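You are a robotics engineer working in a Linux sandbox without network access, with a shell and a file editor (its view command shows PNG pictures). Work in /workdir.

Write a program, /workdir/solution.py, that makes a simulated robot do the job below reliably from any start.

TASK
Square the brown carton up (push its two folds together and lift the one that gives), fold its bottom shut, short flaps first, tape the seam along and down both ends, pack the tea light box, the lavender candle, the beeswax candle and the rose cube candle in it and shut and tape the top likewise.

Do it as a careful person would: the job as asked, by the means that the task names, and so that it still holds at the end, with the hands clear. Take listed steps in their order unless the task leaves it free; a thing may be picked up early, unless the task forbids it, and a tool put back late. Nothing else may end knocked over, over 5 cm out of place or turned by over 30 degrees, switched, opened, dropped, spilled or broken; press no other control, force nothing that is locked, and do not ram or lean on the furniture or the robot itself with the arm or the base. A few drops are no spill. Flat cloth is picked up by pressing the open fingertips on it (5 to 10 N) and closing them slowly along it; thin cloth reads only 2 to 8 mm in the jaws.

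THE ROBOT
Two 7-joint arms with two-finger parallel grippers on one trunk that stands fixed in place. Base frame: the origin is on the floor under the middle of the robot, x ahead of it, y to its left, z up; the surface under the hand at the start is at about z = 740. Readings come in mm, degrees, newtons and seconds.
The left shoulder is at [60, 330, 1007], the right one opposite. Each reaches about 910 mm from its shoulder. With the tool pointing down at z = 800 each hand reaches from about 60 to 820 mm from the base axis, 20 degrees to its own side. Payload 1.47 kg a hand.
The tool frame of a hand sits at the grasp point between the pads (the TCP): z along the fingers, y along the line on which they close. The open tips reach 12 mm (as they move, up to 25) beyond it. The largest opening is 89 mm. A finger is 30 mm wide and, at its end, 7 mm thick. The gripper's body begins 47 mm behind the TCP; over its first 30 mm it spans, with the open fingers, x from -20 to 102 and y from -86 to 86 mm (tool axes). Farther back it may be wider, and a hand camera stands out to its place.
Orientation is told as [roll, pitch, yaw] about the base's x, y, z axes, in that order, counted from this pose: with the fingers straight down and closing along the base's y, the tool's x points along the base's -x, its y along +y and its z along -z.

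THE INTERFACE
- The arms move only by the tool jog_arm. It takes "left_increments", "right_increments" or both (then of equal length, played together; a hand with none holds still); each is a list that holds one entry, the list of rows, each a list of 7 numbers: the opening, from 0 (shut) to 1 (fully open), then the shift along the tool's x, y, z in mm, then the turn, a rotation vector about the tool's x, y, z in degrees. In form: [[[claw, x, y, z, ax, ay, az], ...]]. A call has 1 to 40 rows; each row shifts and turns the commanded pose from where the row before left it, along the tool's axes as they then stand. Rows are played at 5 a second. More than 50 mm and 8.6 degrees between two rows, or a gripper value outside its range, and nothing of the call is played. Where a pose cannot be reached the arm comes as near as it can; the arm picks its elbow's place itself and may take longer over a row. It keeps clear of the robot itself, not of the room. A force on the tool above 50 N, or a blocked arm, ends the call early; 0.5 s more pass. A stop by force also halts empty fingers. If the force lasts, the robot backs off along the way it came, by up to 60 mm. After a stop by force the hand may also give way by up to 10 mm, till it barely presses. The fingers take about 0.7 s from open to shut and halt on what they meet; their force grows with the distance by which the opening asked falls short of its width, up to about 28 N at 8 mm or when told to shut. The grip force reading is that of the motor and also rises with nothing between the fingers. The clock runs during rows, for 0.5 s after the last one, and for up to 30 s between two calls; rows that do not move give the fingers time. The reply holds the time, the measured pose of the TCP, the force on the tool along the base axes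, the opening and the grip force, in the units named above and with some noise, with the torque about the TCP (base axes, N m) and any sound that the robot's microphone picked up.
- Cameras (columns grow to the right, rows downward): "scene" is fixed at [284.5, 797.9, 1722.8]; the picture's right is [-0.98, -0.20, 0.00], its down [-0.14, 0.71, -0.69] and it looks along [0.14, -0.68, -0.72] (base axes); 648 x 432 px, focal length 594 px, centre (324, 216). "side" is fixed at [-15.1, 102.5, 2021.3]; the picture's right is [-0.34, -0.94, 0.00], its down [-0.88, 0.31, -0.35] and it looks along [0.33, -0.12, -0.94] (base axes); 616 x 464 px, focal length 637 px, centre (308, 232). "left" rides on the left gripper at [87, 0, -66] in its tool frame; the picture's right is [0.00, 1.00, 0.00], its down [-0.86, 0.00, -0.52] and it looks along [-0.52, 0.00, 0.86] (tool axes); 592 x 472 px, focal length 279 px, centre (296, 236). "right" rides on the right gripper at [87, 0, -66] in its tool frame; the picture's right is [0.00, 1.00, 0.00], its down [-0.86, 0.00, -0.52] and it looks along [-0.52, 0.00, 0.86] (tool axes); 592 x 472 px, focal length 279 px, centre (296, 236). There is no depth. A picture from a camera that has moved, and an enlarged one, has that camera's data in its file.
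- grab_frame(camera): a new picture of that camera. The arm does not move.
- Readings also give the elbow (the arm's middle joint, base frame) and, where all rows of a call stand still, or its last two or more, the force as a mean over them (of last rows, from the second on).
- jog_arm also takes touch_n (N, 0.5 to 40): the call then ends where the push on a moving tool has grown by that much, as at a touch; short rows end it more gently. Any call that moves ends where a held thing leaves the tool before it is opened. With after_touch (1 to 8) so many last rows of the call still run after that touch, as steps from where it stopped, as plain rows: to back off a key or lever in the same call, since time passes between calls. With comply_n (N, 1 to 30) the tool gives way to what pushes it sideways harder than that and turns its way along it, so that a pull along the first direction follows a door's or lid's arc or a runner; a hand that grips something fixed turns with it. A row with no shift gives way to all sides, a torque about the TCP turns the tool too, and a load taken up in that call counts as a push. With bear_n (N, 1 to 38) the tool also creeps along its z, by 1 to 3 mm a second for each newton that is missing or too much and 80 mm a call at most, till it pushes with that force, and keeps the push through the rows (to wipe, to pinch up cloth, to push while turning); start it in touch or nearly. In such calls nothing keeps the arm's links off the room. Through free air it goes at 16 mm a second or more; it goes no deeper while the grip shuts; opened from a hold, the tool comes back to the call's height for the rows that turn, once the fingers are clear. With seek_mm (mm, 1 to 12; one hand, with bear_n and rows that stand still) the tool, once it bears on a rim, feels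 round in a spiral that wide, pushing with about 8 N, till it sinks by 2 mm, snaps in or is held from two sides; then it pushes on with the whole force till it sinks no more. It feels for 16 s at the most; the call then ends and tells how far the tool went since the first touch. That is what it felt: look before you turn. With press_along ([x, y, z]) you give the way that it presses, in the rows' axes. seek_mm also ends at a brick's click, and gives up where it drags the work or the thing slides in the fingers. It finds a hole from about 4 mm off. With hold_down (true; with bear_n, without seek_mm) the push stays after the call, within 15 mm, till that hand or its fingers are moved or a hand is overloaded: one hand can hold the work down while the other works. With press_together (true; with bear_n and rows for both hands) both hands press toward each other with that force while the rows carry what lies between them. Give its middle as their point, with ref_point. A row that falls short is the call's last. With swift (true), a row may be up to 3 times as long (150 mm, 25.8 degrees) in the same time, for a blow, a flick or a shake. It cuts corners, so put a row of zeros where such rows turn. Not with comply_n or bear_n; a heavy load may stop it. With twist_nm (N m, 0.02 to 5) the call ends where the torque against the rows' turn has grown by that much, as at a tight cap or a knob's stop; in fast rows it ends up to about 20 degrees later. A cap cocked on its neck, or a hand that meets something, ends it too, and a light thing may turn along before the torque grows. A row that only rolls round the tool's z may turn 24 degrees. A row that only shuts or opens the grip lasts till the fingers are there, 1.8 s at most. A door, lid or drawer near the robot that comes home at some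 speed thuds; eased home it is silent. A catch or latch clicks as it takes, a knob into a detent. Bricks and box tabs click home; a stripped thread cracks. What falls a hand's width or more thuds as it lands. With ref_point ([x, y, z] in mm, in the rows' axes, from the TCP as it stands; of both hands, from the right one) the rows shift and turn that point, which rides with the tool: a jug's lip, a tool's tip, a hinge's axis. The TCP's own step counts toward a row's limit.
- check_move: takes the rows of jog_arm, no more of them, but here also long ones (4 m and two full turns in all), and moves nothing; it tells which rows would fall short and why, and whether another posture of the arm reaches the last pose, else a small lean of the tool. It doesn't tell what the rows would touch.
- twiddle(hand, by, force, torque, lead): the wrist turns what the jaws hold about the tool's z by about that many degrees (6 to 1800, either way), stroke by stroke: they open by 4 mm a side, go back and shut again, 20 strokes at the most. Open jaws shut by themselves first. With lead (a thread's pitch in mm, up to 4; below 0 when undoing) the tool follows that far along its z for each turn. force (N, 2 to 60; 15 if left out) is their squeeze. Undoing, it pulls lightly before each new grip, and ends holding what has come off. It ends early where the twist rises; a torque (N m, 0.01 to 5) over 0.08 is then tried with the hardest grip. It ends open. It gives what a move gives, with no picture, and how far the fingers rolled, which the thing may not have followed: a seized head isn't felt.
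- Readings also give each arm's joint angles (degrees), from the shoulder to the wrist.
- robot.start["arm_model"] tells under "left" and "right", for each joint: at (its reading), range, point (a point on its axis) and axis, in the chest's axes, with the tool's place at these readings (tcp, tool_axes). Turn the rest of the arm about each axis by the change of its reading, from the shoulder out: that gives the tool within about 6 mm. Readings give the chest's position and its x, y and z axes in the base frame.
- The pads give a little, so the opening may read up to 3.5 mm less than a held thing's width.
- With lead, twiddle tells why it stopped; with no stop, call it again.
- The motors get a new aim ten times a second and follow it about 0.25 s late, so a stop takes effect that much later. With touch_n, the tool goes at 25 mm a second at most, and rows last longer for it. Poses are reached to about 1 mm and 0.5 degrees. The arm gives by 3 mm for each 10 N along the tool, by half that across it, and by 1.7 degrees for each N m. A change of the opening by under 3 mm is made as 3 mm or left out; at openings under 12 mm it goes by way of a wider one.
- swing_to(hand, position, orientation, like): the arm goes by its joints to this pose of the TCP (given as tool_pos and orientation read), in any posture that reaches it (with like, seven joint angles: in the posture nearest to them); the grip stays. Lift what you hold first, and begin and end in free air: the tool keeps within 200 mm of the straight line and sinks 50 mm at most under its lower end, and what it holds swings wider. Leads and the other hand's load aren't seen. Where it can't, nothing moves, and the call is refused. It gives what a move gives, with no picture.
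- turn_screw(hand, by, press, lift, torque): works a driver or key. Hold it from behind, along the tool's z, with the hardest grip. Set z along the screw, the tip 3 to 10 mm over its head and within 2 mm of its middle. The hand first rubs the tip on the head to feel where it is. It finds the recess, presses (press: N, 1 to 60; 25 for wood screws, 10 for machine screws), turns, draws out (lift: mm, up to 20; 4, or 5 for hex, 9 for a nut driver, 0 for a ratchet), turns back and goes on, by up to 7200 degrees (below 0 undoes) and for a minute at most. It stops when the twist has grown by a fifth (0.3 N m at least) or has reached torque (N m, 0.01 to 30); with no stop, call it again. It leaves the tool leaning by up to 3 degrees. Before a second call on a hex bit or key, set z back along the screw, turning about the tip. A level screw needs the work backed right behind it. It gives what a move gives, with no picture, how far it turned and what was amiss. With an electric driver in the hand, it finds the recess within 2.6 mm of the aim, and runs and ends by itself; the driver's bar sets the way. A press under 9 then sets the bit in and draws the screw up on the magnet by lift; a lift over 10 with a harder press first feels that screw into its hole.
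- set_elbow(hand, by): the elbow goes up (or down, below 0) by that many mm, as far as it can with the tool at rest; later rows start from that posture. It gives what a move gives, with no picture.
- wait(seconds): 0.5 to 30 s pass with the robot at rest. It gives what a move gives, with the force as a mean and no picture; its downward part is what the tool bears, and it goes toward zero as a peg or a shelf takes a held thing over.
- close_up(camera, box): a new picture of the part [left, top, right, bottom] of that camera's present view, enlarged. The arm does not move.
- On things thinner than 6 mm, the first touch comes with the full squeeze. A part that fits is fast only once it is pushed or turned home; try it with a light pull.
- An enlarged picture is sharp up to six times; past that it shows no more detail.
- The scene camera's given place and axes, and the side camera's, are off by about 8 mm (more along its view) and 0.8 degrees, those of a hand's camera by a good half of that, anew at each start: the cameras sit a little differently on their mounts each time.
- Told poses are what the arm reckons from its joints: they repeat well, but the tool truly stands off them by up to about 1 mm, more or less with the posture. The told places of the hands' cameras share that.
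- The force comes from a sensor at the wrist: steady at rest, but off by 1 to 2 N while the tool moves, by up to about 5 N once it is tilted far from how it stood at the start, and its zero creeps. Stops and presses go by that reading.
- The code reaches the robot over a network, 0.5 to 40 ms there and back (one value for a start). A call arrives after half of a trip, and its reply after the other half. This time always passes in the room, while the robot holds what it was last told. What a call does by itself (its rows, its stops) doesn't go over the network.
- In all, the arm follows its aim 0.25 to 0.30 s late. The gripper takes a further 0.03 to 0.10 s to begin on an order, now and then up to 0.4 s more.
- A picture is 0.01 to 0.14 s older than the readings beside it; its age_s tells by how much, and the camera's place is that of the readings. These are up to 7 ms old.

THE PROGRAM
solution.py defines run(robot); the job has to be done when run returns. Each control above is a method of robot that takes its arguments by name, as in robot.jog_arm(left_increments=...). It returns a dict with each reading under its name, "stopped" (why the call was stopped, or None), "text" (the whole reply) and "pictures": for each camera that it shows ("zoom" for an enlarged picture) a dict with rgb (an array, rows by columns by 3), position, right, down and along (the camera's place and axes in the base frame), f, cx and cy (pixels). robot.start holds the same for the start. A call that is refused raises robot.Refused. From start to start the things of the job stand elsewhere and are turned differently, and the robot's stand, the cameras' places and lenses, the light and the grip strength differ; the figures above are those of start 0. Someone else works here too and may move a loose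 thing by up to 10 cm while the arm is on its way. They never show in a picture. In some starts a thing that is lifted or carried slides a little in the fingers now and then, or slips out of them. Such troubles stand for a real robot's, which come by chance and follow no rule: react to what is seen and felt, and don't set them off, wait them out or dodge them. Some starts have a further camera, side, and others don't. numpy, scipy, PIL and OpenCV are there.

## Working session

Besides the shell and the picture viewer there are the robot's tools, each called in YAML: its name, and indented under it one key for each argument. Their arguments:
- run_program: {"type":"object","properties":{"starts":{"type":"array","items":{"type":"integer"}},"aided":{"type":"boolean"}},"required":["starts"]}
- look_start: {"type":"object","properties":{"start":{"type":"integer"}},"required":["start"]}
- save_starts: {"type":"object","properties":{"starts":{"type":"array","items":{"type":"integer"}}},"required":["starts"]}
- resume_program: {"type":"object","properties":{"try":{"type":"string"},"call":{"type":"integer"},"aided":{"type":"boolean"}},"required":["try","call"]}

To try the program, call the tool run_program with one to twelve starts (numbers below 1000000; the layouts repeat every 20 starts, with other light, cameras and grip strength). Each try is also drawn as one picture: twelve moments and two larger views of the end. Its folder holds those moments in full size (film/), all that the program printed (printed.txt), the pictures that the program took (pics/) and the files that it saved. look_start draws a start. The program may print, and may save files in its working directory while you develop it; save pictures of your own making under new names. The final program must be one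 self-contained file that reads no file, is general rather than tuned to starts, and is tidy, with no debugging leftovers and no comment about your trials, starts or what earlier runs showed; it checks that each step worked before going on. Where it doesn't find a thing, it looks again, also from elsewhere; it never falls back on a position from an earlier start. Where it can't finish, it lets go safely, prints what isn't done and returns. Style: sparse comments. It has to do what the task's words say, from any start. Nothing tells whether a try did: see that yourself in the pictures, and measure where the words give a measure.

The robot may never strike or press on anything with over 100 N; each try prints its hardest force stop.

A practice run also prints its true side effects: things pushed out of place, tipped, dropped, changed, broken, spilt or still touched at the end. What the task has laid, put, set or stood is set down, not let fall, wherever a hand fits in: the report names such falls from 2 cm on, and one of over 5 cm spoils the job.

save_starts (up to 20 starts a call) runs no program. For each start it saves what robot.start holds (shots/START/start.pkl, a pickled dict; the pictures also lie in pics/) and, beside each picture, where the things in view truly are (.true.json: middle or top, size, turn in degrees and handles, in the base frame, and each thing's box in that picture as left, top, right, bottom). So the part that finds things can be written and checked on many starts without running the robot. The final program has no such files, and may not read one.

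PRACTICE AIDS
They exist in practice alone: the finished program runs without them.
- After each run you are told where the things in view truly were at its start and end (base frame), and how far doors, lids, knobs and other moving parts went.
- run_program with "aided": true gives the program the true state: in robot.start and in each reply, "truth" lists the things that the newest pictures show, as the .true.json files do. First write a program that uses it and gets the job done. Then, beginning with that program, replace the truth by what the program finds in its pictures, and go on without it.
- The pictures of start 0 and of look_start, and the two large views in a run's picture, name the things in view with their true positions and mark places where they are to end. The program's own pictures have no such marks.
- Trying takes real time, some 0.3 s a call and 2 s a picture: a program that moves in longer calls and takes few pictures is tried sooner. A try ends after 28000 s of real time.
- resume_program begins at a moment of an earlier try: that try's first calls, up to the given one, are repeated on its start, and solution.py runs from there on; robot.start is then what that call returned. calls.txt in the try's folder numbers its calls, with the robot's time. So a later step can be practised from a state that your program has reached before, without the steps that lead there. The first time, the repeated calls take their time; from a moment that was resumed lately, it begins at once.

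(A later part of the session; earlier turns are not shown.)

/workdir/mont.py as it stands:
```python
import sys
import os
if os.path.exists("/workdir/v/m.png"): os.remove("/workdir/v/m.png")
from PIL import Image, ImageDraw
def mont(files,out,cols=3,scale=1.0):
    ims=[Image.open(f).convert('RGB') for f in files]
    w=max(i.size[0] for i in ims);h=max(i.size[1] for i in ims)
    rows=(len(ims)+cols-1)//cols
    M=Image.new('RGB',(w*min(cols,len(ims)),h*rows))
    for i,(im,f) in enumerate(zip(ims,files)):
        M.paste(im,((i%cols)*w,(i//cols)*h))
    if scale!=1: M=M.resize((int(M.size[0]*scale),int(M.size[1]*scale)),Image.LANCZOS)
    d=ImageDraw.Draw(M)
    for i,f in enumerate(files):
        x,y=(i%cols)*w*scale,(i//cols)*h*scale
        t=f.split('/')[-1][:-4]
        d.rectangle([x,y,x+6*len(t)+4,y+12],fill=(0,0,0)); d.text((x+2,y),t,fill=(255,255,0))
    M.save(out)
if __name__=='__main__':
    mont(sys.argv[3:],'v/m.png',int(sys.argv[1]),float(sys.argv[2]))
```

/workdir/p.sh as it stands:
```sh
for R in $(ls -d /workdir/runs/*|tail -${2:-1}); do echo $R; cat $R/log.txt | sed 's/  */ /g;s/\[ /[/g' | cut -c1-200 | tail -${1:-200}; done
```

resume_program:
  try: "045_start4"
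  call: 265
  aided: true

```text
start 4: the program ran to its end; ended at 782 s after 71 calls; force stops 0; side effects: order carton front top is still touched; oc gun is still touched; picture: runs/046_start4/film.png
truly, at the start (base frame, mm): brown carton middle [482.0, -59.0, 742.0], turned -95.0 degrees; tea light box middle [532.0, 170.0, 758.0], turned 4.0 degrees; brown carton inside top [437.0, -55.0, 808.0], turned -95.0 degrees; lavender candle middle [429.0, 107.0, 760.0], turned -58.0 degrees; beeswax candle middle [690.0, 51.0, 757.0], turned 45.0 degrees; rose cube candle middle [627.0, 178.0, 758.0], turned -107.0 degrees; brown carton back wall middle [471.0, -188.0, 750.0], turned to 178.0 degrees (shut 90.0, open 0.0); brown carton back bottom flap middle [387.0, -181.0, 750.0], turned to 0.0 degrees (shut 90.0, open 0.0); brown carton front bottom flap middle [398.0, -52.0, 742.0], turned to 0.0 degrees (shut 90.0, open 0.0); brown carton left wall middle [484.0, -29.0, 748.0], turned to 2.0 degrees (shut 90.0, open 0.0); brown carton left bottom flap middle [404.0, -22.0, 748.0], turned to 0.0 degrees (shut 90.0, open 0.0); brown carton back top flap middle [555.0, -195.0, 750.0], turned to 0.0 degrees (shut 90.0, open 0.0); brown carton front top flap middle [565.0, -66.0, 742.0], turned to 0.0 degrees (shut 90.0, open 0.0); brown carton left top flap middle [564.0, -35.0, 748.0], turned to 0.0 degrees (shut 90.0, open 0.0); red tape gun middle [557.0, -381.0, 769.0], turned -5.0 degrees
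truly, at the end (base frame, mm): brown carton middle [553.0, -97.0, 792.0], turned -71.0 degrees; tea light box middle [478.0, -56.0, 765.0], turned 19.0 degrees; lavender candle middle [522.0, -118.0, 765.0], turned -72.0 degrees; beeswax candle middle [462.0, -132.0, 761.0], turned -9.0 degrees; rose cube candle middle [489.0, -186.0, 765.0], turned -72.0 degrees; brown carton left top flap middle [470.0, -60.0, 839.0], turned to 90.8 degrees (shut 90.0, open 0.0); red tape gun middle [448.0, -4.0, 991.0], turned -71.0 degrees; brown carton front top flap middle [522.0, -108.0, 843.0], turned to 90.4 degrees (shut 90.0, open 0.0); brown carton left wall middle [459.0, -29.0, 792.0], turned to 88.8 degrees (shut 90.0, open 0.0); brown carton back top flap middle [459.0, -132.0, 843.0], turned to 90.4 degrees (shut 90.0, open 0.0); brown carton right top flap middle [511.0, -180.0, 839.0], turned to 90.7 degrees (shut 90.0, open 0.0); brown carton back wall middle [428.0, -143.0, 792.0], turned to 91.2 degrees (shut 90.0, open 0.0); brown carton right bottom flap middle [511.0, -180.0, 745.0], turned to 89.7 degrees (shut 90.0, open 0.0); carton leaflet middle [889.0, -205.0, 873.0], turned -92.0 degrees
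truly, parts that move: brown carton back wall turns from 90 (shut) to 0 (open) degrees: 178 at the start, 91.2 to 178 on the way, 91.2 at the end; brown carton back bottom flap turns from 90 (shut) to 0 (open) degrees: 0 at the start, 0 to 90.3 on the way, 90.1 at the end; brown carton front bottom flap turns from 90 (shut) to 0 (open) degrees: 0 at the start, 0 to 90.2 on the way, 90.1 at the end; brown carton left wall turns from 90 (shut) to 0 (open) degrees: 2 at the start, 2 to 88.8 on the way, 88.8 at the end; brown carton left bottom flap turns from 90 (shut) to 0 (open) degrees: 0 at the start, 0 to 89.9 on the way, 89.7 at the end; brown carton back top flap turns from 90 (shut) to 0 (open) degrees: 0 at the start, -78.2 to 90.4 on the way, 90.4 at the end; brown carton front top flap turns from 90 (shut) to 0 (open) degrees: 0 at the start, -73.4 to 90.4 on the way, 90.4 at the end; brown carton left top flap turns from 90 (shut) to 0 (open) degrees: 0 at the start, 0 to 146.7 on the way, 90.8 at the end
```

```bash
cd /workdir && sh p.sh | sed 's/ J.:[0-9]*//g' | cut -c1-170; tail -1 runs/046*/calls.txt; python3 mont.py 4 0.7 runs/046*/d0*.png
```

```text
/workdir/runs/046_start4
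 limber left [30] [6. -14. -5. 121. -1. 72. 1.]
 limber right [30] [0. -13. 0. 120. -0. 73. 0.]
 618 short 15: lF[-0.8 4.1 0.6] rF[0.5 -3.6 0.2] C[552, -96, 792] y-70 t90 Bt=-78 Ft=-73 Lt=14 Rt=14 
 624 short 155: lF[1.3 -1.5 3. ] rF[0.1 1.9 2.9] C[552, -96, 792] y-70 t90 Bt=-78 Lt=145 Rt=145 
 641 short free: lF[-0.2 0.3 0.2] rF[0.1 0.3 0.2] C[552, -96, 792] y-70 t90 Bt=-78 Ft=-73 
{'tea': ([-65.0, 10.0, 25.0], -1, 0), 'lavender': ([9.0, 31.0, 26.0], -1, 4), 'beeswax': ([2.0, -30.0, 21.0], -29, 0), 'rose': ([62.0, -24.0, 25.0], -1, 0)}
 limber left [30] [1. -13. -0. 120. -0. 73. 0.]
 limber right [2] [-89. -49. 63. 117. 43. 91. -37.]
 670 long 15: lF[1.5 1.2 0.7] rF[-1.4 -0.8 -0.1] C[553, -97, 792] y-71 t90 Bt=11 Ft=14 Rt=88 
 672 long 50: lF[1.7 0.6 3.1] rF[-1.2 -1.2 3.1] C[553, -97, 792] y-71 t90 Bt=46 Ft=47 Rt=88 
 674 long 85: lF[-0.2 2.3 5.5] rF[0.4 -0.4 6.3] C[553, -97, 792] y-71 t90 Bt=82 Ft=81 
 686 long free: lF[-0.5 0.3 0.1] rF[-0.2 -0.4 0.1] C[553, -97, 792] y-71 t90 Bt=29 Ft=32 Rt=88 
 limber right [28] [-92. -53. 63. 117. 46. 94. -39.]
 700 gripped 22.0: lF[2.1 -1.7 2.6] rF[0.3 0.3 2.8] C[553, -97, 792] y-71 t90 Bt=29 Rt=88 
 glide [-91.1 -47.3 54.8 120.6 57.3 69. -45.1] [76.4 -73.3 -63.8 137.1 -78.7 36.2 -146.4] 26 20 of 26
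 717 upright 22.0: lF[2.1 -1.9 2.6] rF[0. 0. 0.] C[553, -97, 792] y-71 t90 Bt=29 Ft=32 Rt=88 
[95.5 16.2 -3.9] [array([3.1, -1.3, 5.3])]
 limber left [29] [48. -19. -42. 120. -13. 74. 11.]
 735 held: lF[-4.1 3.9 20.9] rF[-0.1 0.1 -0.2] 
 739 [-132. -57. -10.] at -131.4 -56.4 v0.9 F 0.0 -0.2 o22.0 : lF[-4. 3.8 20.7] rF[-0.1 0. -0.2] 
 742 [-106. -57. -10.] at -112.7 -57.3 v0.3 F -4.7 0.3 o22.0 rip: lF[-4.3 3.7 21. ] rF[1.4 -4.5 0.3] 
 743 [-103.7 -57. -10. ] at -112.4 -58.1 v0.8 F -5.8 0.5 o22.4 : lF[-4.3 3.9 21.2] rF[2. -5.4 0.5] 
 746 [-103.7 -10. -10. ] at -111.6 -11.2 v-0.0 F -4.7 -0.5 o22.4 snap, rip: lF[-4.2 4. 21. ] rF[1.4 -4.5 -0.5] 
 749 [-93.7 17. -10. ] at -93.0 17.2 v0.4 F -0.1 -0.2 o22.0 rip: lF[-3.8 3.6 21. ] rF[0. -0.1 -0.2] 
 750 [-89.7 10. -10. ] at -88.8 12.0 v0.0 F -0.7 3.8 o22.0 : lF[-4. 3.5 21. ] rF[0.5 -0.6 3.8] 
 752 [-89.7 8.5 -10. ] at -88.0 11.3 v-1.0 F -0.4 6.1 o22.0 : lF[-3.5 3.5 20.7] rF[0.9 -0.1 6.1] 
 753 [-89.7 7.9 -10. ] at -88.2 11.3 v-0.2 F -0.7 6.9 o22.0 : lF[-3.8 3.4 20.8] rF[0.4 -0.6 6.9] 
 754 [-89.7 7.5 -10. ] at -88.2 11.2 v-0.5 F -1.0 8.3 o22.0 : lF[-3.7 3.5 20.8] rF[0.9 -0.7 8.3] 
 758 [-35. 7.5 0. ] at -33.7 11.1 v0.2 F -1.2 8.8 o22.0 rip, rip: lF[-3.9 3.2 20.6] rF[0.3 -1.2 8.8] 
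 759 [-35. 7.5 0. ] at -33.7 11.1 v0.2 F -1.3 8.7 o22.0 : lF[-3.6 3.3 20.6] rF[0.4 -1.2 8.7] 
 777 [40. 7.5 20. ] at 41.4 12.5 v0.8 F -0.4 3.7 o22.0 rip, rip, rip: lF[-4.6 4.3 20.4] rF[-0.2 -0.5 3.7] 
 STOP fell short
TROUBLE Trouble('fell short') [('run', 925), ('test', 951), ('tape', 784), ('roll', 741), ('move', 402)]
 782.4 END: l [531. -28.6 867.8] F[-4.2 4.3 20.3] o0.0 | r [433.2 41.5 1007.3] F[0.1 -0.2 -0.1] o22.0 | 
336 782.4 s wait
```

View /workdir/v/m.png

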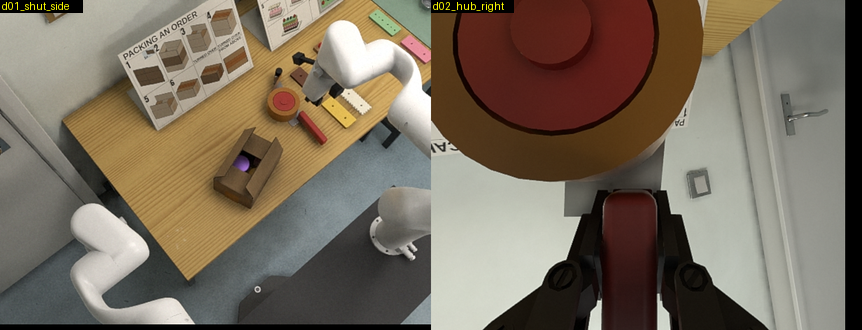

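```bash
cd /workdir && ls && wc -l src/* && cat src/10_core.py
```

```text
build.py
fitk.py
ikfit.py
kin.py
lay.py
mont.py
p.sh
pics
reach.py
rect.py
runs
scan1.py
scan2.py
scan3.py
scan4.py
scan5.py
scan6.py
scan7.py
scan8.py
shots
solution.py
src
start0
t.py
t_ik.py
tools.py
v
  335 src/10_core.py
   44 src/20_things.py
  466 src/30_job.py
   95 src/80_dev.py
   31 src/base0.py
    9 src/m1.py
    3 src/m2.py
   59 src/t1.py
   35 src/t2.py
   14 src/t3.py
   17 src/t4.py
   29 src/t5.py
   16 src/t6.py
   15 src/t7.py
    9 src/t8.py
   28 src/t9.py
   36 src/tc.py
 1241 total
"""Set up a flat carton, tape its bottom, pack four goods into it and tape its top."""
import re

import cv2
import numpy as np
from scipy import ndimage
from scipy.optimize import least_squares, minimize
from scipy.spatial.transform import Rotation

X, Y, Z = np.eye(3)
DOWN = np.diag([-1.0, 1.0, -1.0])
HANDS = ("left", "right")
SIDE = {"left": 1.0, "right": -1.0}
SPAN = 89.0
TABLE = 740.0
HOME = {hand: (np.array([470, 330 * SIDE[hand], TABLE + 290]), np.diag([1.0, -1.0, -1.0])) for hand in HANDS}


class Trouble(Exception):
    """A step did not work out."""


# ---------------------------------------------------------------- geometry

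def vec(*values):
    return np.array(values, float)


def unit(v):
    return np.asarray(v, float) / np.linalg.norm(v)


def sin(degrees):
    return np.sin(np.radians(degrees))


def cos(degrees):
    return np.cos(np.radians(degrees))


def heading(v):
    return float(np.degrees(np.arctan2(v[1], v[0])))


def wrap(degrees, period=360.0):
    return (degrees + period / 2) % period - period / 2


def turn(axis, degrees):
    x, y, z = unit(axis)
    k = np.array([[0, -z, y], [z, 0, -x], [-y, x, 0]])
    return np.eye(3) + sin(degrees) * k + (1 - cos(degrees)) * k @ k


def rotvec(R):
    return Rotation.from_matrix(R).as_rotvec(degrees=True)


def from_rotvec(v):
    return Rotation.from_rotvec(v, degrees=True).as_matrix()


def tool_axes(z, x):
    z = unit(z)
    x = unit(x - z * (z @ x))
    return np.column_stack([x, np.cross(z, x), z])


def leaning(x, toward, tilt):
    """Tool axes of a hand that points down, its wrist leaning toward a level direction."""
    return tool_axes(-Z * cos(tilt) - toward * sin(tilt), x)


def level(degrees):
    return vec(cos(degrees), sin(degrees), 0)


def tip(opening):
    """How far the fingertips reach beyond the TCP."""
    return np.sqrt(55 ** 2 - (opening / 2 - 9) ** 2) - 30


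def against(point, normal, R, opening):
    """Pose and opening that set the fingertips on a surface."""
    stand_off = 15 * abs(normal @ R[:, 0]) + (opening / 2 + 7) * abs(normal @ R[:, 1])
    return point + normal * stand_off - R[:, 2] * tip(opening), R, opening


def lean_and_yaw(R):
    axis = np.cross(-Z, R[:, 2])
    lean = axis * np.degrees(np.arctan2(np.linalg.norm(axis), -R[2, 2])) / max(np.linalg.norm(axis), 1e-9)
    return lean, heading(from_rotvec(-lean) @ R[:, 0])


class Chain:
    """Kinematics of one arm, for many postures at once."""

    def __init__(self, model, chest):
        self.at = np.array(model["at"])
        self.low, self.high = np.array(model["range"], float).T
        self.low[3] = 25.0
        self.points = np.array(model["point"]) + chest
        self.axes = np.array([unit(a) for a in model["axis"]])
        self.skews = [np.cross(np.eye(3), axis) for axis in self.axes]
        self.tcp = np.array(model["tcp"]) + chest
        self.tool = Rotation.from_matrix(np.array(model["tool_axes"]).T).as_matrix()

    def forward(self, Q):
        R, t = np.tile(np.eye(3), (len(Q), 1, 1)), np.zeros((len(Q), 3))
        points, axes = [], []
        for point, axis, k, angle in zip(self.points, self.axes, self.skews, (Q - self.at).T[..., None, None]):
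            points.append(R @ point + t)
            axes.append(R @ axis)
            R = R @ (np.eye(3) + sin(angle) * k + (1 - cos(angle)) * (k @ k))
            t = points[-1] - R @ point
        return R @ self.tcp + t, R @ self.tool, np.stack(points, 1), np.stack(axes, 1)

    def solve(self, p, R, Q, steps):
        """The postures nearest to Q that reach the pose, and how much play each of them has."""
        for _ in range(steps):
            here, turned, points, axes = self.forward(Q)
            error = np.c_[(p - here) / 300, Rotation.from_matrix(R @ turned.transpose(0, 2, 1)).as_rotvec()]
            J = np.concatenate([np.cross(axes, here[:, None] - points) / 300, axes], 2)
            metric = J.transpose(0, 2, 1) @ J + 1e-4 * np.eye(6)
            step = np.degrees(J @ np.linalg.solve(metric, error[..., None]))[..., 0]
            Q = np.clip(Q + step * 25 / np.maximum(np.abs(step).max(1, keepdims=True), 25), self.low, self.high)
        shoulder, elbow, wrist = points[:, 1], points[:, 3], points[:, 5]
        play = np.c_[Q - self.low, self.high - Q, (np.linalg.norm(wrist - shoulder, axis=1) - 222) / 2,
                     (elbow[:, 2] - shoulder[:, 2] + 30) / 4, (wrist[:, 2] - TABLE - 100) / 2,
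                     200 * np.sqrt(np.linalg.eigvalsh(metric)[:, 0]) - 20].min(1)
        return Q, np.where(np.linalg.norm(error, axis=1) < 5e-3, play, -50.0)

    def postures(self, p, R):
        seeds = np.random.default_rng(0).uniform(self.low, self.high, (240, 7)) * vec(0.6, 0.5, 0.4, 1, 0.8, 0.5, 0.7)
        Q, play = self.solve(p, R, seeds, 35)
        return Q[(play > 10) & (np.abs(Q[:, 2]) < 95)]

    def rehearse(self, Q, rows):
        """The least play along these rows, from each posture."""
        least = np.full(len(Q), 30.0)
        for p, R, _ in rows:
            live = np.flatnonzero(least > -20)
            if len(live):
                after, play = self.solve(p, R, Q[live], 3)
                least[live] = np.min([least[live], play, 60 - 2 * np.abs(after - Q[live]).max(1)], 0)
                Q[live] = after
        return least


# ---------------------------------------------------------------- motion

class Path:
    """Rows for one hand, as absolute poses and openings."""

    def __init__(self, hand, p, R, grip):
        self.hand, self.p, self.R, self.grip = hand, p, R, grip
        self.rows = []

    def row(self, p=None, R=None, opening=None):
        self.p = self.p if p is None else np.array(p, float)
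        self.R = self.R if R is None else R
        self.grip = self.grip if opening is None else float(np.clip(opening / SPAN, 0, 1))
        self.rows.append((self.p, self.R, self.grip))
        return self

    def count(self, p, R, speed):
        angle = np.linalg.norm(rotvec(self.R.T @ R))
        return int(max(1, np.ceil(5 * np.linalg.norm(p - self.p) / speed), np.ceil(angle / 8)))

    def to(self, p=None, R=None, opening=None, speed=200.0, rows=None):
        p0, R0 = self.p, self.R
        p = p0 if p is None else np.array(p, float)
        R = R0 if R is None else R
        n = max(rows or 1, self.count(p, R, speed))
        v = rotvec(R0.T @ R)
        for f in np.arange(1, n + 1) / n:
            self.row(p0 + f * (p - p0), R0 @ from_rotvec(f * v), opening)
        return self

    def by(self, shift, **options):
        return self.to(self.p + shift, **options)

    def over(self, p, R, opening=None, floor=None, speed=220.0):
        """Travel no lower than floor(pose), turning the way that keeps the wrist off its stop."""
        p0, shoulder = self.p, vec(60, 330 * SIDE[self.hand], 0)
        (lean0, yaw0), (lean1, yaw1) = lean_and_yaw(self.R), lean_and_yaw(R)
        middles = [heading(q - shoulder) + 40 * SIDE[self.hand] for q in (p0, p)]
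        yaw0, yaw1 = (middle + wrap(yaw - middle) for middle, yaw in zip(middles, (yaw0, yaw1)))
        angle = abs(yaw1 - yaw0) + np.linalg.norm(lean1 - lean0)
        n = int(max(5 * np.linalg.norm(p - p0) / speed, angle / 8)) + 1
        for f in np.linspace(0, 1, n + 1):
            q = p0 + f * (p - p0)
            axes = from_rotvec(lean0 + f * (lean1 - lean0)) @ tool_axes(-Z, level(yaw0 + f * (yaw1 - yaw0)))
            q[2] = max(q[2], floor(q, axes))
            self.to(q, axes, opening if f else None, speed)
        return self.to(p, speed=speed)

    def rest(self, rows, opening=None):
        for _ in range(rows):
            self.row(opening=opening)
        return self


class Body:
    """The robot, with the poses last commanded to its hands."""

    def __init__(self, robot, model):
        self.robot = robot
        self.last = robot.start
        chest = np.array(self.last["chest position"])
        self.chain = {h: Chain(model[h], chest) for h in HANDS}
        self.at_home = {h: self.chain[h].postures(*HOME[h]) for h in HANDS}
        self.zero = {h: np.zeros(3) for h in HANDS}
        self.aim = {h: self.pose(h) for h in HANDS}
        self.grip = {h: min(1.0, self.opening(h) / SPAN) for h in HANDS}

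    def pose(self, hand):
        R = Rotation.from_euler("xyz", self.last[hand + "_orientation"], degrees=True).as_matrix()
        return np.array(self.last[hand + "_tool_pos"]), R @ DOWN

    def force(self, hand):
        return np.array(self.last[hand + "_wrist_force"]) - self.zero[hand]

    def opening(self, hand):
        return self.last[hand + "_opening"]

    def joints(self, hand):
        return np.array(self.last[hand + "_joint angles"])

    def wait(self, seconds=0.5):
        self.last = self.robot.wait(seconds=seconds)

    def tare(self, *hands):
        """With these hands in free air: zero their force readings and take up their poses."""
        self.wait()
        for hand in hands:
            self.zero[hand] = np.array(self.last[hand + "_wrist_force"])
            self.aim[hand] = self.pose(hand)

    def unloaded(self, hand):
        p, R = self.pose(hand)
        return p - vec(0.5, 0.7, 0.4) * self.force(hand), R

    def path(self, hand):
        return Path(hand, *self.aim[hand], self.grip[hand])

    def play(self, *paths, **options):
        """Play paths together; returns why they were cut short, or None."""
        total = max(len(path.rows) for path in paths)
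        for path in paths:
            path.rest(total - len(path.rows))
        self.played = 0
        while self.played < total:
            increments = {}
            for path in paths:
                (p0, R0), rows = self.aim[path.hand], []
                for p, R, grip in path.rows[self.played:self.played + 40]:
                    rows.append([float(v) for v in (grip, *(R0.T @ (p - p0)), *rotvec(R0.T @ R))])
                    p0, R0, self.grip[path.hand] = p, R, grip
                self.aim[path.hand] = p0, R0
                increments[path.hand + "_increments"] = [rows]
            self.last = self.robot.jog_arm(**increments, **options)
            stopped = self.last["stopped"]
            row = re.search(r"row (\d+)", stopped or "")
            self.played += int(row.group(1)) if row else len(rows)
            if not stopped and any(self.astray(path.hand) for path in paths):
                self.wait()
                if any(self.astray(path.hand) for path in paths):
                    stopped = "fell short"
            if stopped:
                self.wait()
                for hand in HANDS:
                    if hand + "_increments" in increments or hand + " hand" in stopped:
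                        self.aim[hand] = self.unloaded(hand)
                return stopped
        return None

    def push(self, *paths):
        """Like play, for hands that grip nothing: a contact that ends is no reason to stop."""
        while True:
            stopped = self.play(*paths)
            if not stopped or "left the tool" not in stopped:
                return stopped
            done = min(self.played, len(paths[0].rows) - 1)
            for path in paths:
                p, R, grip = path.rows[done]
                path.rows = self.path(path.hand).to(p, R, grip * SPAN, rows=3).rows + path.rows[done + 1:]

    def astray(self, hand):
        (p, R), (p0, R0) = self.unloaded(hand), self.aim[hand]
        return np.linalg.norm(p - p0) > 5 + 0.5 * np.linalg.norm(self.force(hand)) or np.linalg.norm(rotvec(R0.T @ R)) > 4 + 0.2 * np.linalg.norm(self.force(hand))

    def swing(self, hand, p, R, postures):
        """Go by the joints to a pose, in the first of these postures that the robot accepts."""
        angles = Rotation.from_matrix(R @ DOWN).as_euler("xyz", degrees=True)
        for like in postures[:8]:
            if np.abs(like - self.joints(hand)).max() < 3:
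                return
            try:
                self.last = self.robot.swing_to(hand=hand, position=[float(v) for v in p],
                                                orientation=angles.tolist(), like=like.tolist())
            except self.robot.Refused:
                continue
            self.tare(hand)
            return
        raise Trouble(f"the {hand} arm cannot change its posture")

    def glide(self, hand, posture):
        """Go straight through joint space, in short swings."""
        start = self.joints(hand)
        for q in np.linspace(start, posture, int(np.abs(posture - start).max() / 45) + 2)[1:]:
            p, R = self.chain[hand].forward(q[None])[:2]
            self.swing(hand, p[0], R[0], [q])

    def ease(self, path):
        """How much play the arm can have along a path from home, and the postures to begin in, best first."""
        now = self.joints(path.hand)
        Q = np.vstack([now, self.at_home[path.hand]])
        play = self.chain[path.hand].rehearse(Q.copy(), path.rows)
        order = np.argsort(np.abs(Q - now).max(1) / 40 + np.abs(Q[:, [0, 2, 4]]).max(1) / 30 - play)
        return play[order[0]], Q[order]

    def limber(self, *paths):
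        """Choose the path that the arm follows best and take the posture for it; returns its index."""
        options = [self.ease(path) for path in paths]
        best = int(np.argmax([play for play, _ in options]))
        note(self, f"limber {paths[0].hand} {[int(play) for play, _ in options]} {options[best][1][0].round()}", False)
        if options[best][0] < 0:
            raise Trouble(f"out of the {paths[best].hand} arm's reach")
        self.swing(paths[best].hand, *HOME[paths[best].hand], options[best][1])
        return best

    def unwind(self, hand):
        Q = self.at_home[hand]
        self.swing(hand, *HOME[hand], Q[np.argsort(np.abs(Q[:, [0, 2, 4]]).max(1))])
```

```bash
cd /workdir && cat src/20_things.py && cat src/80_dev.py && cat build.py p.sh && cat src/m1.py
```

```text
# ---------------------------------------------------------------- things

CARD, LONG, SHORT, DEEP, FLAP, TAIL = 3.5, 95.0, 65.0, 50.75, 65.3, 57.0
SIZES = {"tea": (82, 42, 36), "lavender": (58, 58, 40), "beeswax": (50, 50, 35), "rose": (44, 44, 36),
         "gun": (307, 125, 58), "flat": (320, 232, 12), "lying": (197, 232, 137), "standing": (197, 137, 232)}
GUN_ORIGIN, ROLLER = vec(-93.3, -16.8, 29), vec(235, -30, 0)
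GUN_GRIP = vec(48, 0, 0), tool_axes(vec(sin(30), 0, -cos(30)), X)
GUN_BALLS = np.array([(-45, 0, 0, 22), (130, 29, 0, 62), (225, -20, 0, 38)], float)
TAPING = ((-145, 95, -10), (-132, -TAIL, -10), (-110, -TAIL, -10), (-110, 12, -10), (-35, 12, 0), (40, 12, 20),
          (40, 12, 52), (110, 12, 52), (110, -TAIL, 52), (110, -TAIL, 35), (128, 40, 48))
SLOTS = {"tea": (-66, 8, 26), "rose": (67, -22, -26), "lavender": (8, 31, 0), "beeswax": (0, -31, 0)}


def hand_balls(opening):
    """Balls (x, y, z, radius) that fill the hand, in the tool's axes."""
    y, end = opening / 2, tip(opening)
    finger = np.array([(8, y + 3, end - 6, 7), (-8, y + 3, end - 6, 7), (0, y + 6, end - 28, 15),
                       (0, y + 19, end - 58, 15), (0, 41 + 0.7 * y, end - 77, 15), (3, 24, -76, 30), (0, 14, -125, 39)])
    return np.vstack([finger, finger * vec(1, -1, 1, 1), (-33, 0, -104, 27), (91, 0, -84, 21), (60, 0, -115, 15),
                      (0, 0, -190, 45), (0, 0, -260, 55)])


class Thing:
    """A cuboid on the table."""

    def __init__(self, kind, p, yaw):
        self.kind, self.size = kind, vec(*SIZES[kind])
        self.p, self.yaw = vec(p[0], p[1], TABLE), float(yaw)
        self.u, self.v = level(yaw), level(yaw + 90)

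    def at(self, u, v, z=0.0):
        return self.p + self.u * u + self.v * v + Z * z

    def local(self, points):
        return (points - self.p) @ np.column_stack([self.u, self.v, Z])

    def gap(self, points):
        """Level distance of points from the footprint."""
        return np.linalg.norm(np.maximum(np.abs(self.local(points)) - self.size / 2, 0)[..., :2], axis=-1)

    def distance(self, points):
        return np.hypot(self.gap(points), np.maximum(points[..., 2] - TABLE - self.size[2], 0))


# ---------------------------------------------------------------- DEV
import pickle,builtins
def print(*a,**k):
    with open('log.txt','a') as f: builtins.print(*a,file=f,**k)
from PIL import Image
np.set_printoptions(precision=1, suppress=True, linewidth=220)
_n=[0]
def save(rep,name):
    _n[0]+=1
    for c,p in rep['pictures'].items():
        Image.fromarray(p['rgb']).save(f'd{_n[0]:02d}_{name}.png')
    pickle.dump(rep,open(f'd{_n[0]:02d}_{name}.pkl','wb'))
def _proj(p,P):
    d=np.asarray(P,float)-p['position']; z=d@p['along']
    return np.array([p['cx']+p['f']*(d@p['right'])/z,p['cy']+p['f']*(d@p['down'])/z]),z
_cams={}
def zoom(b,cam,P,size,name):
    if cam in HANDS or cam not in _cams: _cams[cam]=b.robot.grab_frame(camera=cam)['pictures'][cam]
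    p=_cams[cam]
    (u,v),z=_proj(p,P); H,W=p['rgb'].shape[:2]; w=min(W,size*p['f']/z); h=w*H/W
    u=np.clip(u,w/2,W-w/2); v=np.clip(v,h/2,H-h/2)
    r=b.robot.close_up(camera=cam,box=[int(u-w/2),int(v-h/2),int(u+w/2),int(v+h/2)]); save(r,name+'_'+cam); return r
def snap(b,cam,name):
    r=b.robot.grab_frame(camera=cam); save(r,name+'_'+cam); return r
def tr(b,rep=None):
    return {t['name']:t for t in (rep or b.last).get('truth',[])}
def state(b,rep=None):
    t=tr(b,rep); s=''
    if 'brown carton' in t:
        c=t['brown carton']; s+=f"C{[int(v) for v in c['centre']]} y{c['yaw']:.0f} t{c['tilt']} "
    for n,v in sorted(t.items()):
        if n.startswith('brown carton ') and 'now' in v:
            w=n.split()[2:]
            if abs(v['now'])>2.5 and abs(v['now']-90)>1.5: s+=w[0][0].upper()+w[1][0]+f"={v['now']:.0f} "
    return s
def log(b,tag,hands=HANDS):
    s=f"{b.last['time']:6.1f} {tag}: "
    for h in hands: s+=f"{h[0]} {b.pose(h)[0]} F{b.force(h)} o{b.opening(h):.1f} | "
    print(s+state(b))
_rec=[]
_play=Body.play
def _logged(self,*paths,**k):
    q0={p.hand:self.joints(p.hand) for p in paths}
    s=_play(self,*paths,**k)
    if s and 'as was asked' not in s and 'left the tool' not in s: print('   STOP',s[:110])
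    if not s or s=='fell short':
        for p in paths: _rec.append((p.hand,q0[p.hand],list(p.rows),self.joints(p.hand),self.pose(p.hand),self.force(p.hand)))
    return s
Body.play=_logged
def end(b):
    pickle.dump(_rec,open('rec.pkl','wb')); b.wait(); log(b,'END')
def note(b,tag,full=True):
    if not full: return print('      '+tag)
    s=f"{b.last['time']:5.0f} {tag}: "
    for h in HANDS:
        c=b.chain[h]; q=b.joints(h); m=np.minimum(q-c.low,c.high-q)
        s+=f"{h[0]}F{b.force(h)} J{m.argmin()+1}:{m.min():.0f} "
    print(s+state(b))
class TrueEyes:
    def __init__(s,b):
        s.b=b; s.things={}; s.update()
    def update(s):
        T=tr(s.b)
        for n,k in (('tea','tea light box'),('lavender','lavender candle'),('beeswax','beeswax candle'),('rose','rose cube candle')):
            if k in T: s.things[n]=Thing(n,T[k]['centre'],T[k]['yaw'])
        if 'red tape gun' in T:
            g=T['red tape gun']; s.things['gun']=Thing('gun',g['centre'],g['yaw'])
        if 'brown carton' in T:
            c=T['brown carton']; t=Thing('lying',c['centre'],wrap(c['yaw']+80,180)-80)
            walls=[v['now'] for n,v in T.items() if n.endswith(' wall')]
            if c['centre'][2]<745 and (any(abs(w-90)>80 for w in walls) if walls else s.things['carton'].kind=='flat'): t=Thing('flat',t.at(65,0),t.yaw)
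            elif c['centre'][2]>760:
                t=Thing('standing',t.at(0,66.75*np.sign(cos(c['yaw']-t.yaw))*(1 if c['centre'][2]>820 else -1)),t.yaw)
            s.things['carton']=t
def run(robot):
    b=Body(robot,MODEL); j=Job(b,TrueEyes(b))
    try:
        test(b,j)
    except Exception as e:
        import traceback; print('TROUBLE',repr(e),[(f.name,f.lineno) for f in traceback.extract_tb(e.__traceback__)])
    end(b)
def gun_true(b):
    g=tr(b).get('red tape gun')
    if not g: return 'unseen'
    p,R=b.pose('right'); G=R@GUN_GRIP[1].T
    return f"{G.T@(vec(*g['centre'])-p)+GUN_GRIP[0]} {[G.T@(vec(*h)-p)+GUN_GRIP[0] for h in g.get('handles',[])]}"
def tell(j,top,m):
    b=j.body; box=j.things['carton']
    p,R=b.pose('right'); P=box.local(p+R@j.gun_grip[1].T@(ROLLER-j.gun_grip[0])); F=b.force('right')
    note(b,f"{np.array(m)} at {-P[0]:.1f} {P[2]-top:.1f} v{P[1]:.1f} F {-F@box.u:.1f} {F[2]:.1f} o{b.opening('right')} {b.last.get('heard','')}")
def goods(b,j):
    T=tr(b); box=j.things['carton']
    print({k.split()[0]:(box.local(vec(*t['centre'])).round().tolist(),round(wrap(t['yaw']-box.yaw,90)),t['tilt']) for k,t in T.items() if 'candle' in k and 'leaf' not in k or 'tea' in k})
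import sys,glob,pickle
parts=sorted(glob.glob('src/[1-7]*.py'))
s=''.join(open(f).read() for f in parts)
if len(sys.argv)>1:
    m=pickle.load(open('shots/0/start.pkl','rb'))['arm_model']
    s+=open('src/80_dev.py').read()+f'\nMODEL={m!r}\n'+''.join(open(f).read() for f in sys.argv[1:])
open('solution.py','w').write(s)
compile(s,'solution.py','exec')
for R in $(ls -d /workdir/runs/*|tail -${2:-1}); do echo $R; cat $R/log.txt | sed 's/  */ /g;s/\[ /[/g' | cut -c1-200 | tail -${1:-200}; done
def ends(b,j,z):
    box=j.things['carton']
    def st(h):
        out=-box.u*SIDE[h]; return box.p+out*150+Z*z,leaning(out,out,22),89
    j.gather(st); snap(b,'left','end'); snap(b,'right','end'); j.park(*HANDS)
def test(b,j):
    j.things['carton']=box=Thing('standing',(489,-120),-70); box.size[1:]=270,171
    j.fold_short(103.2); goods(b,j); j.fold_long(103.2,-90); j.park(*HANDS); snap(b,'side','shut')
    j.tape(103.2); ends(b,j,150)
```

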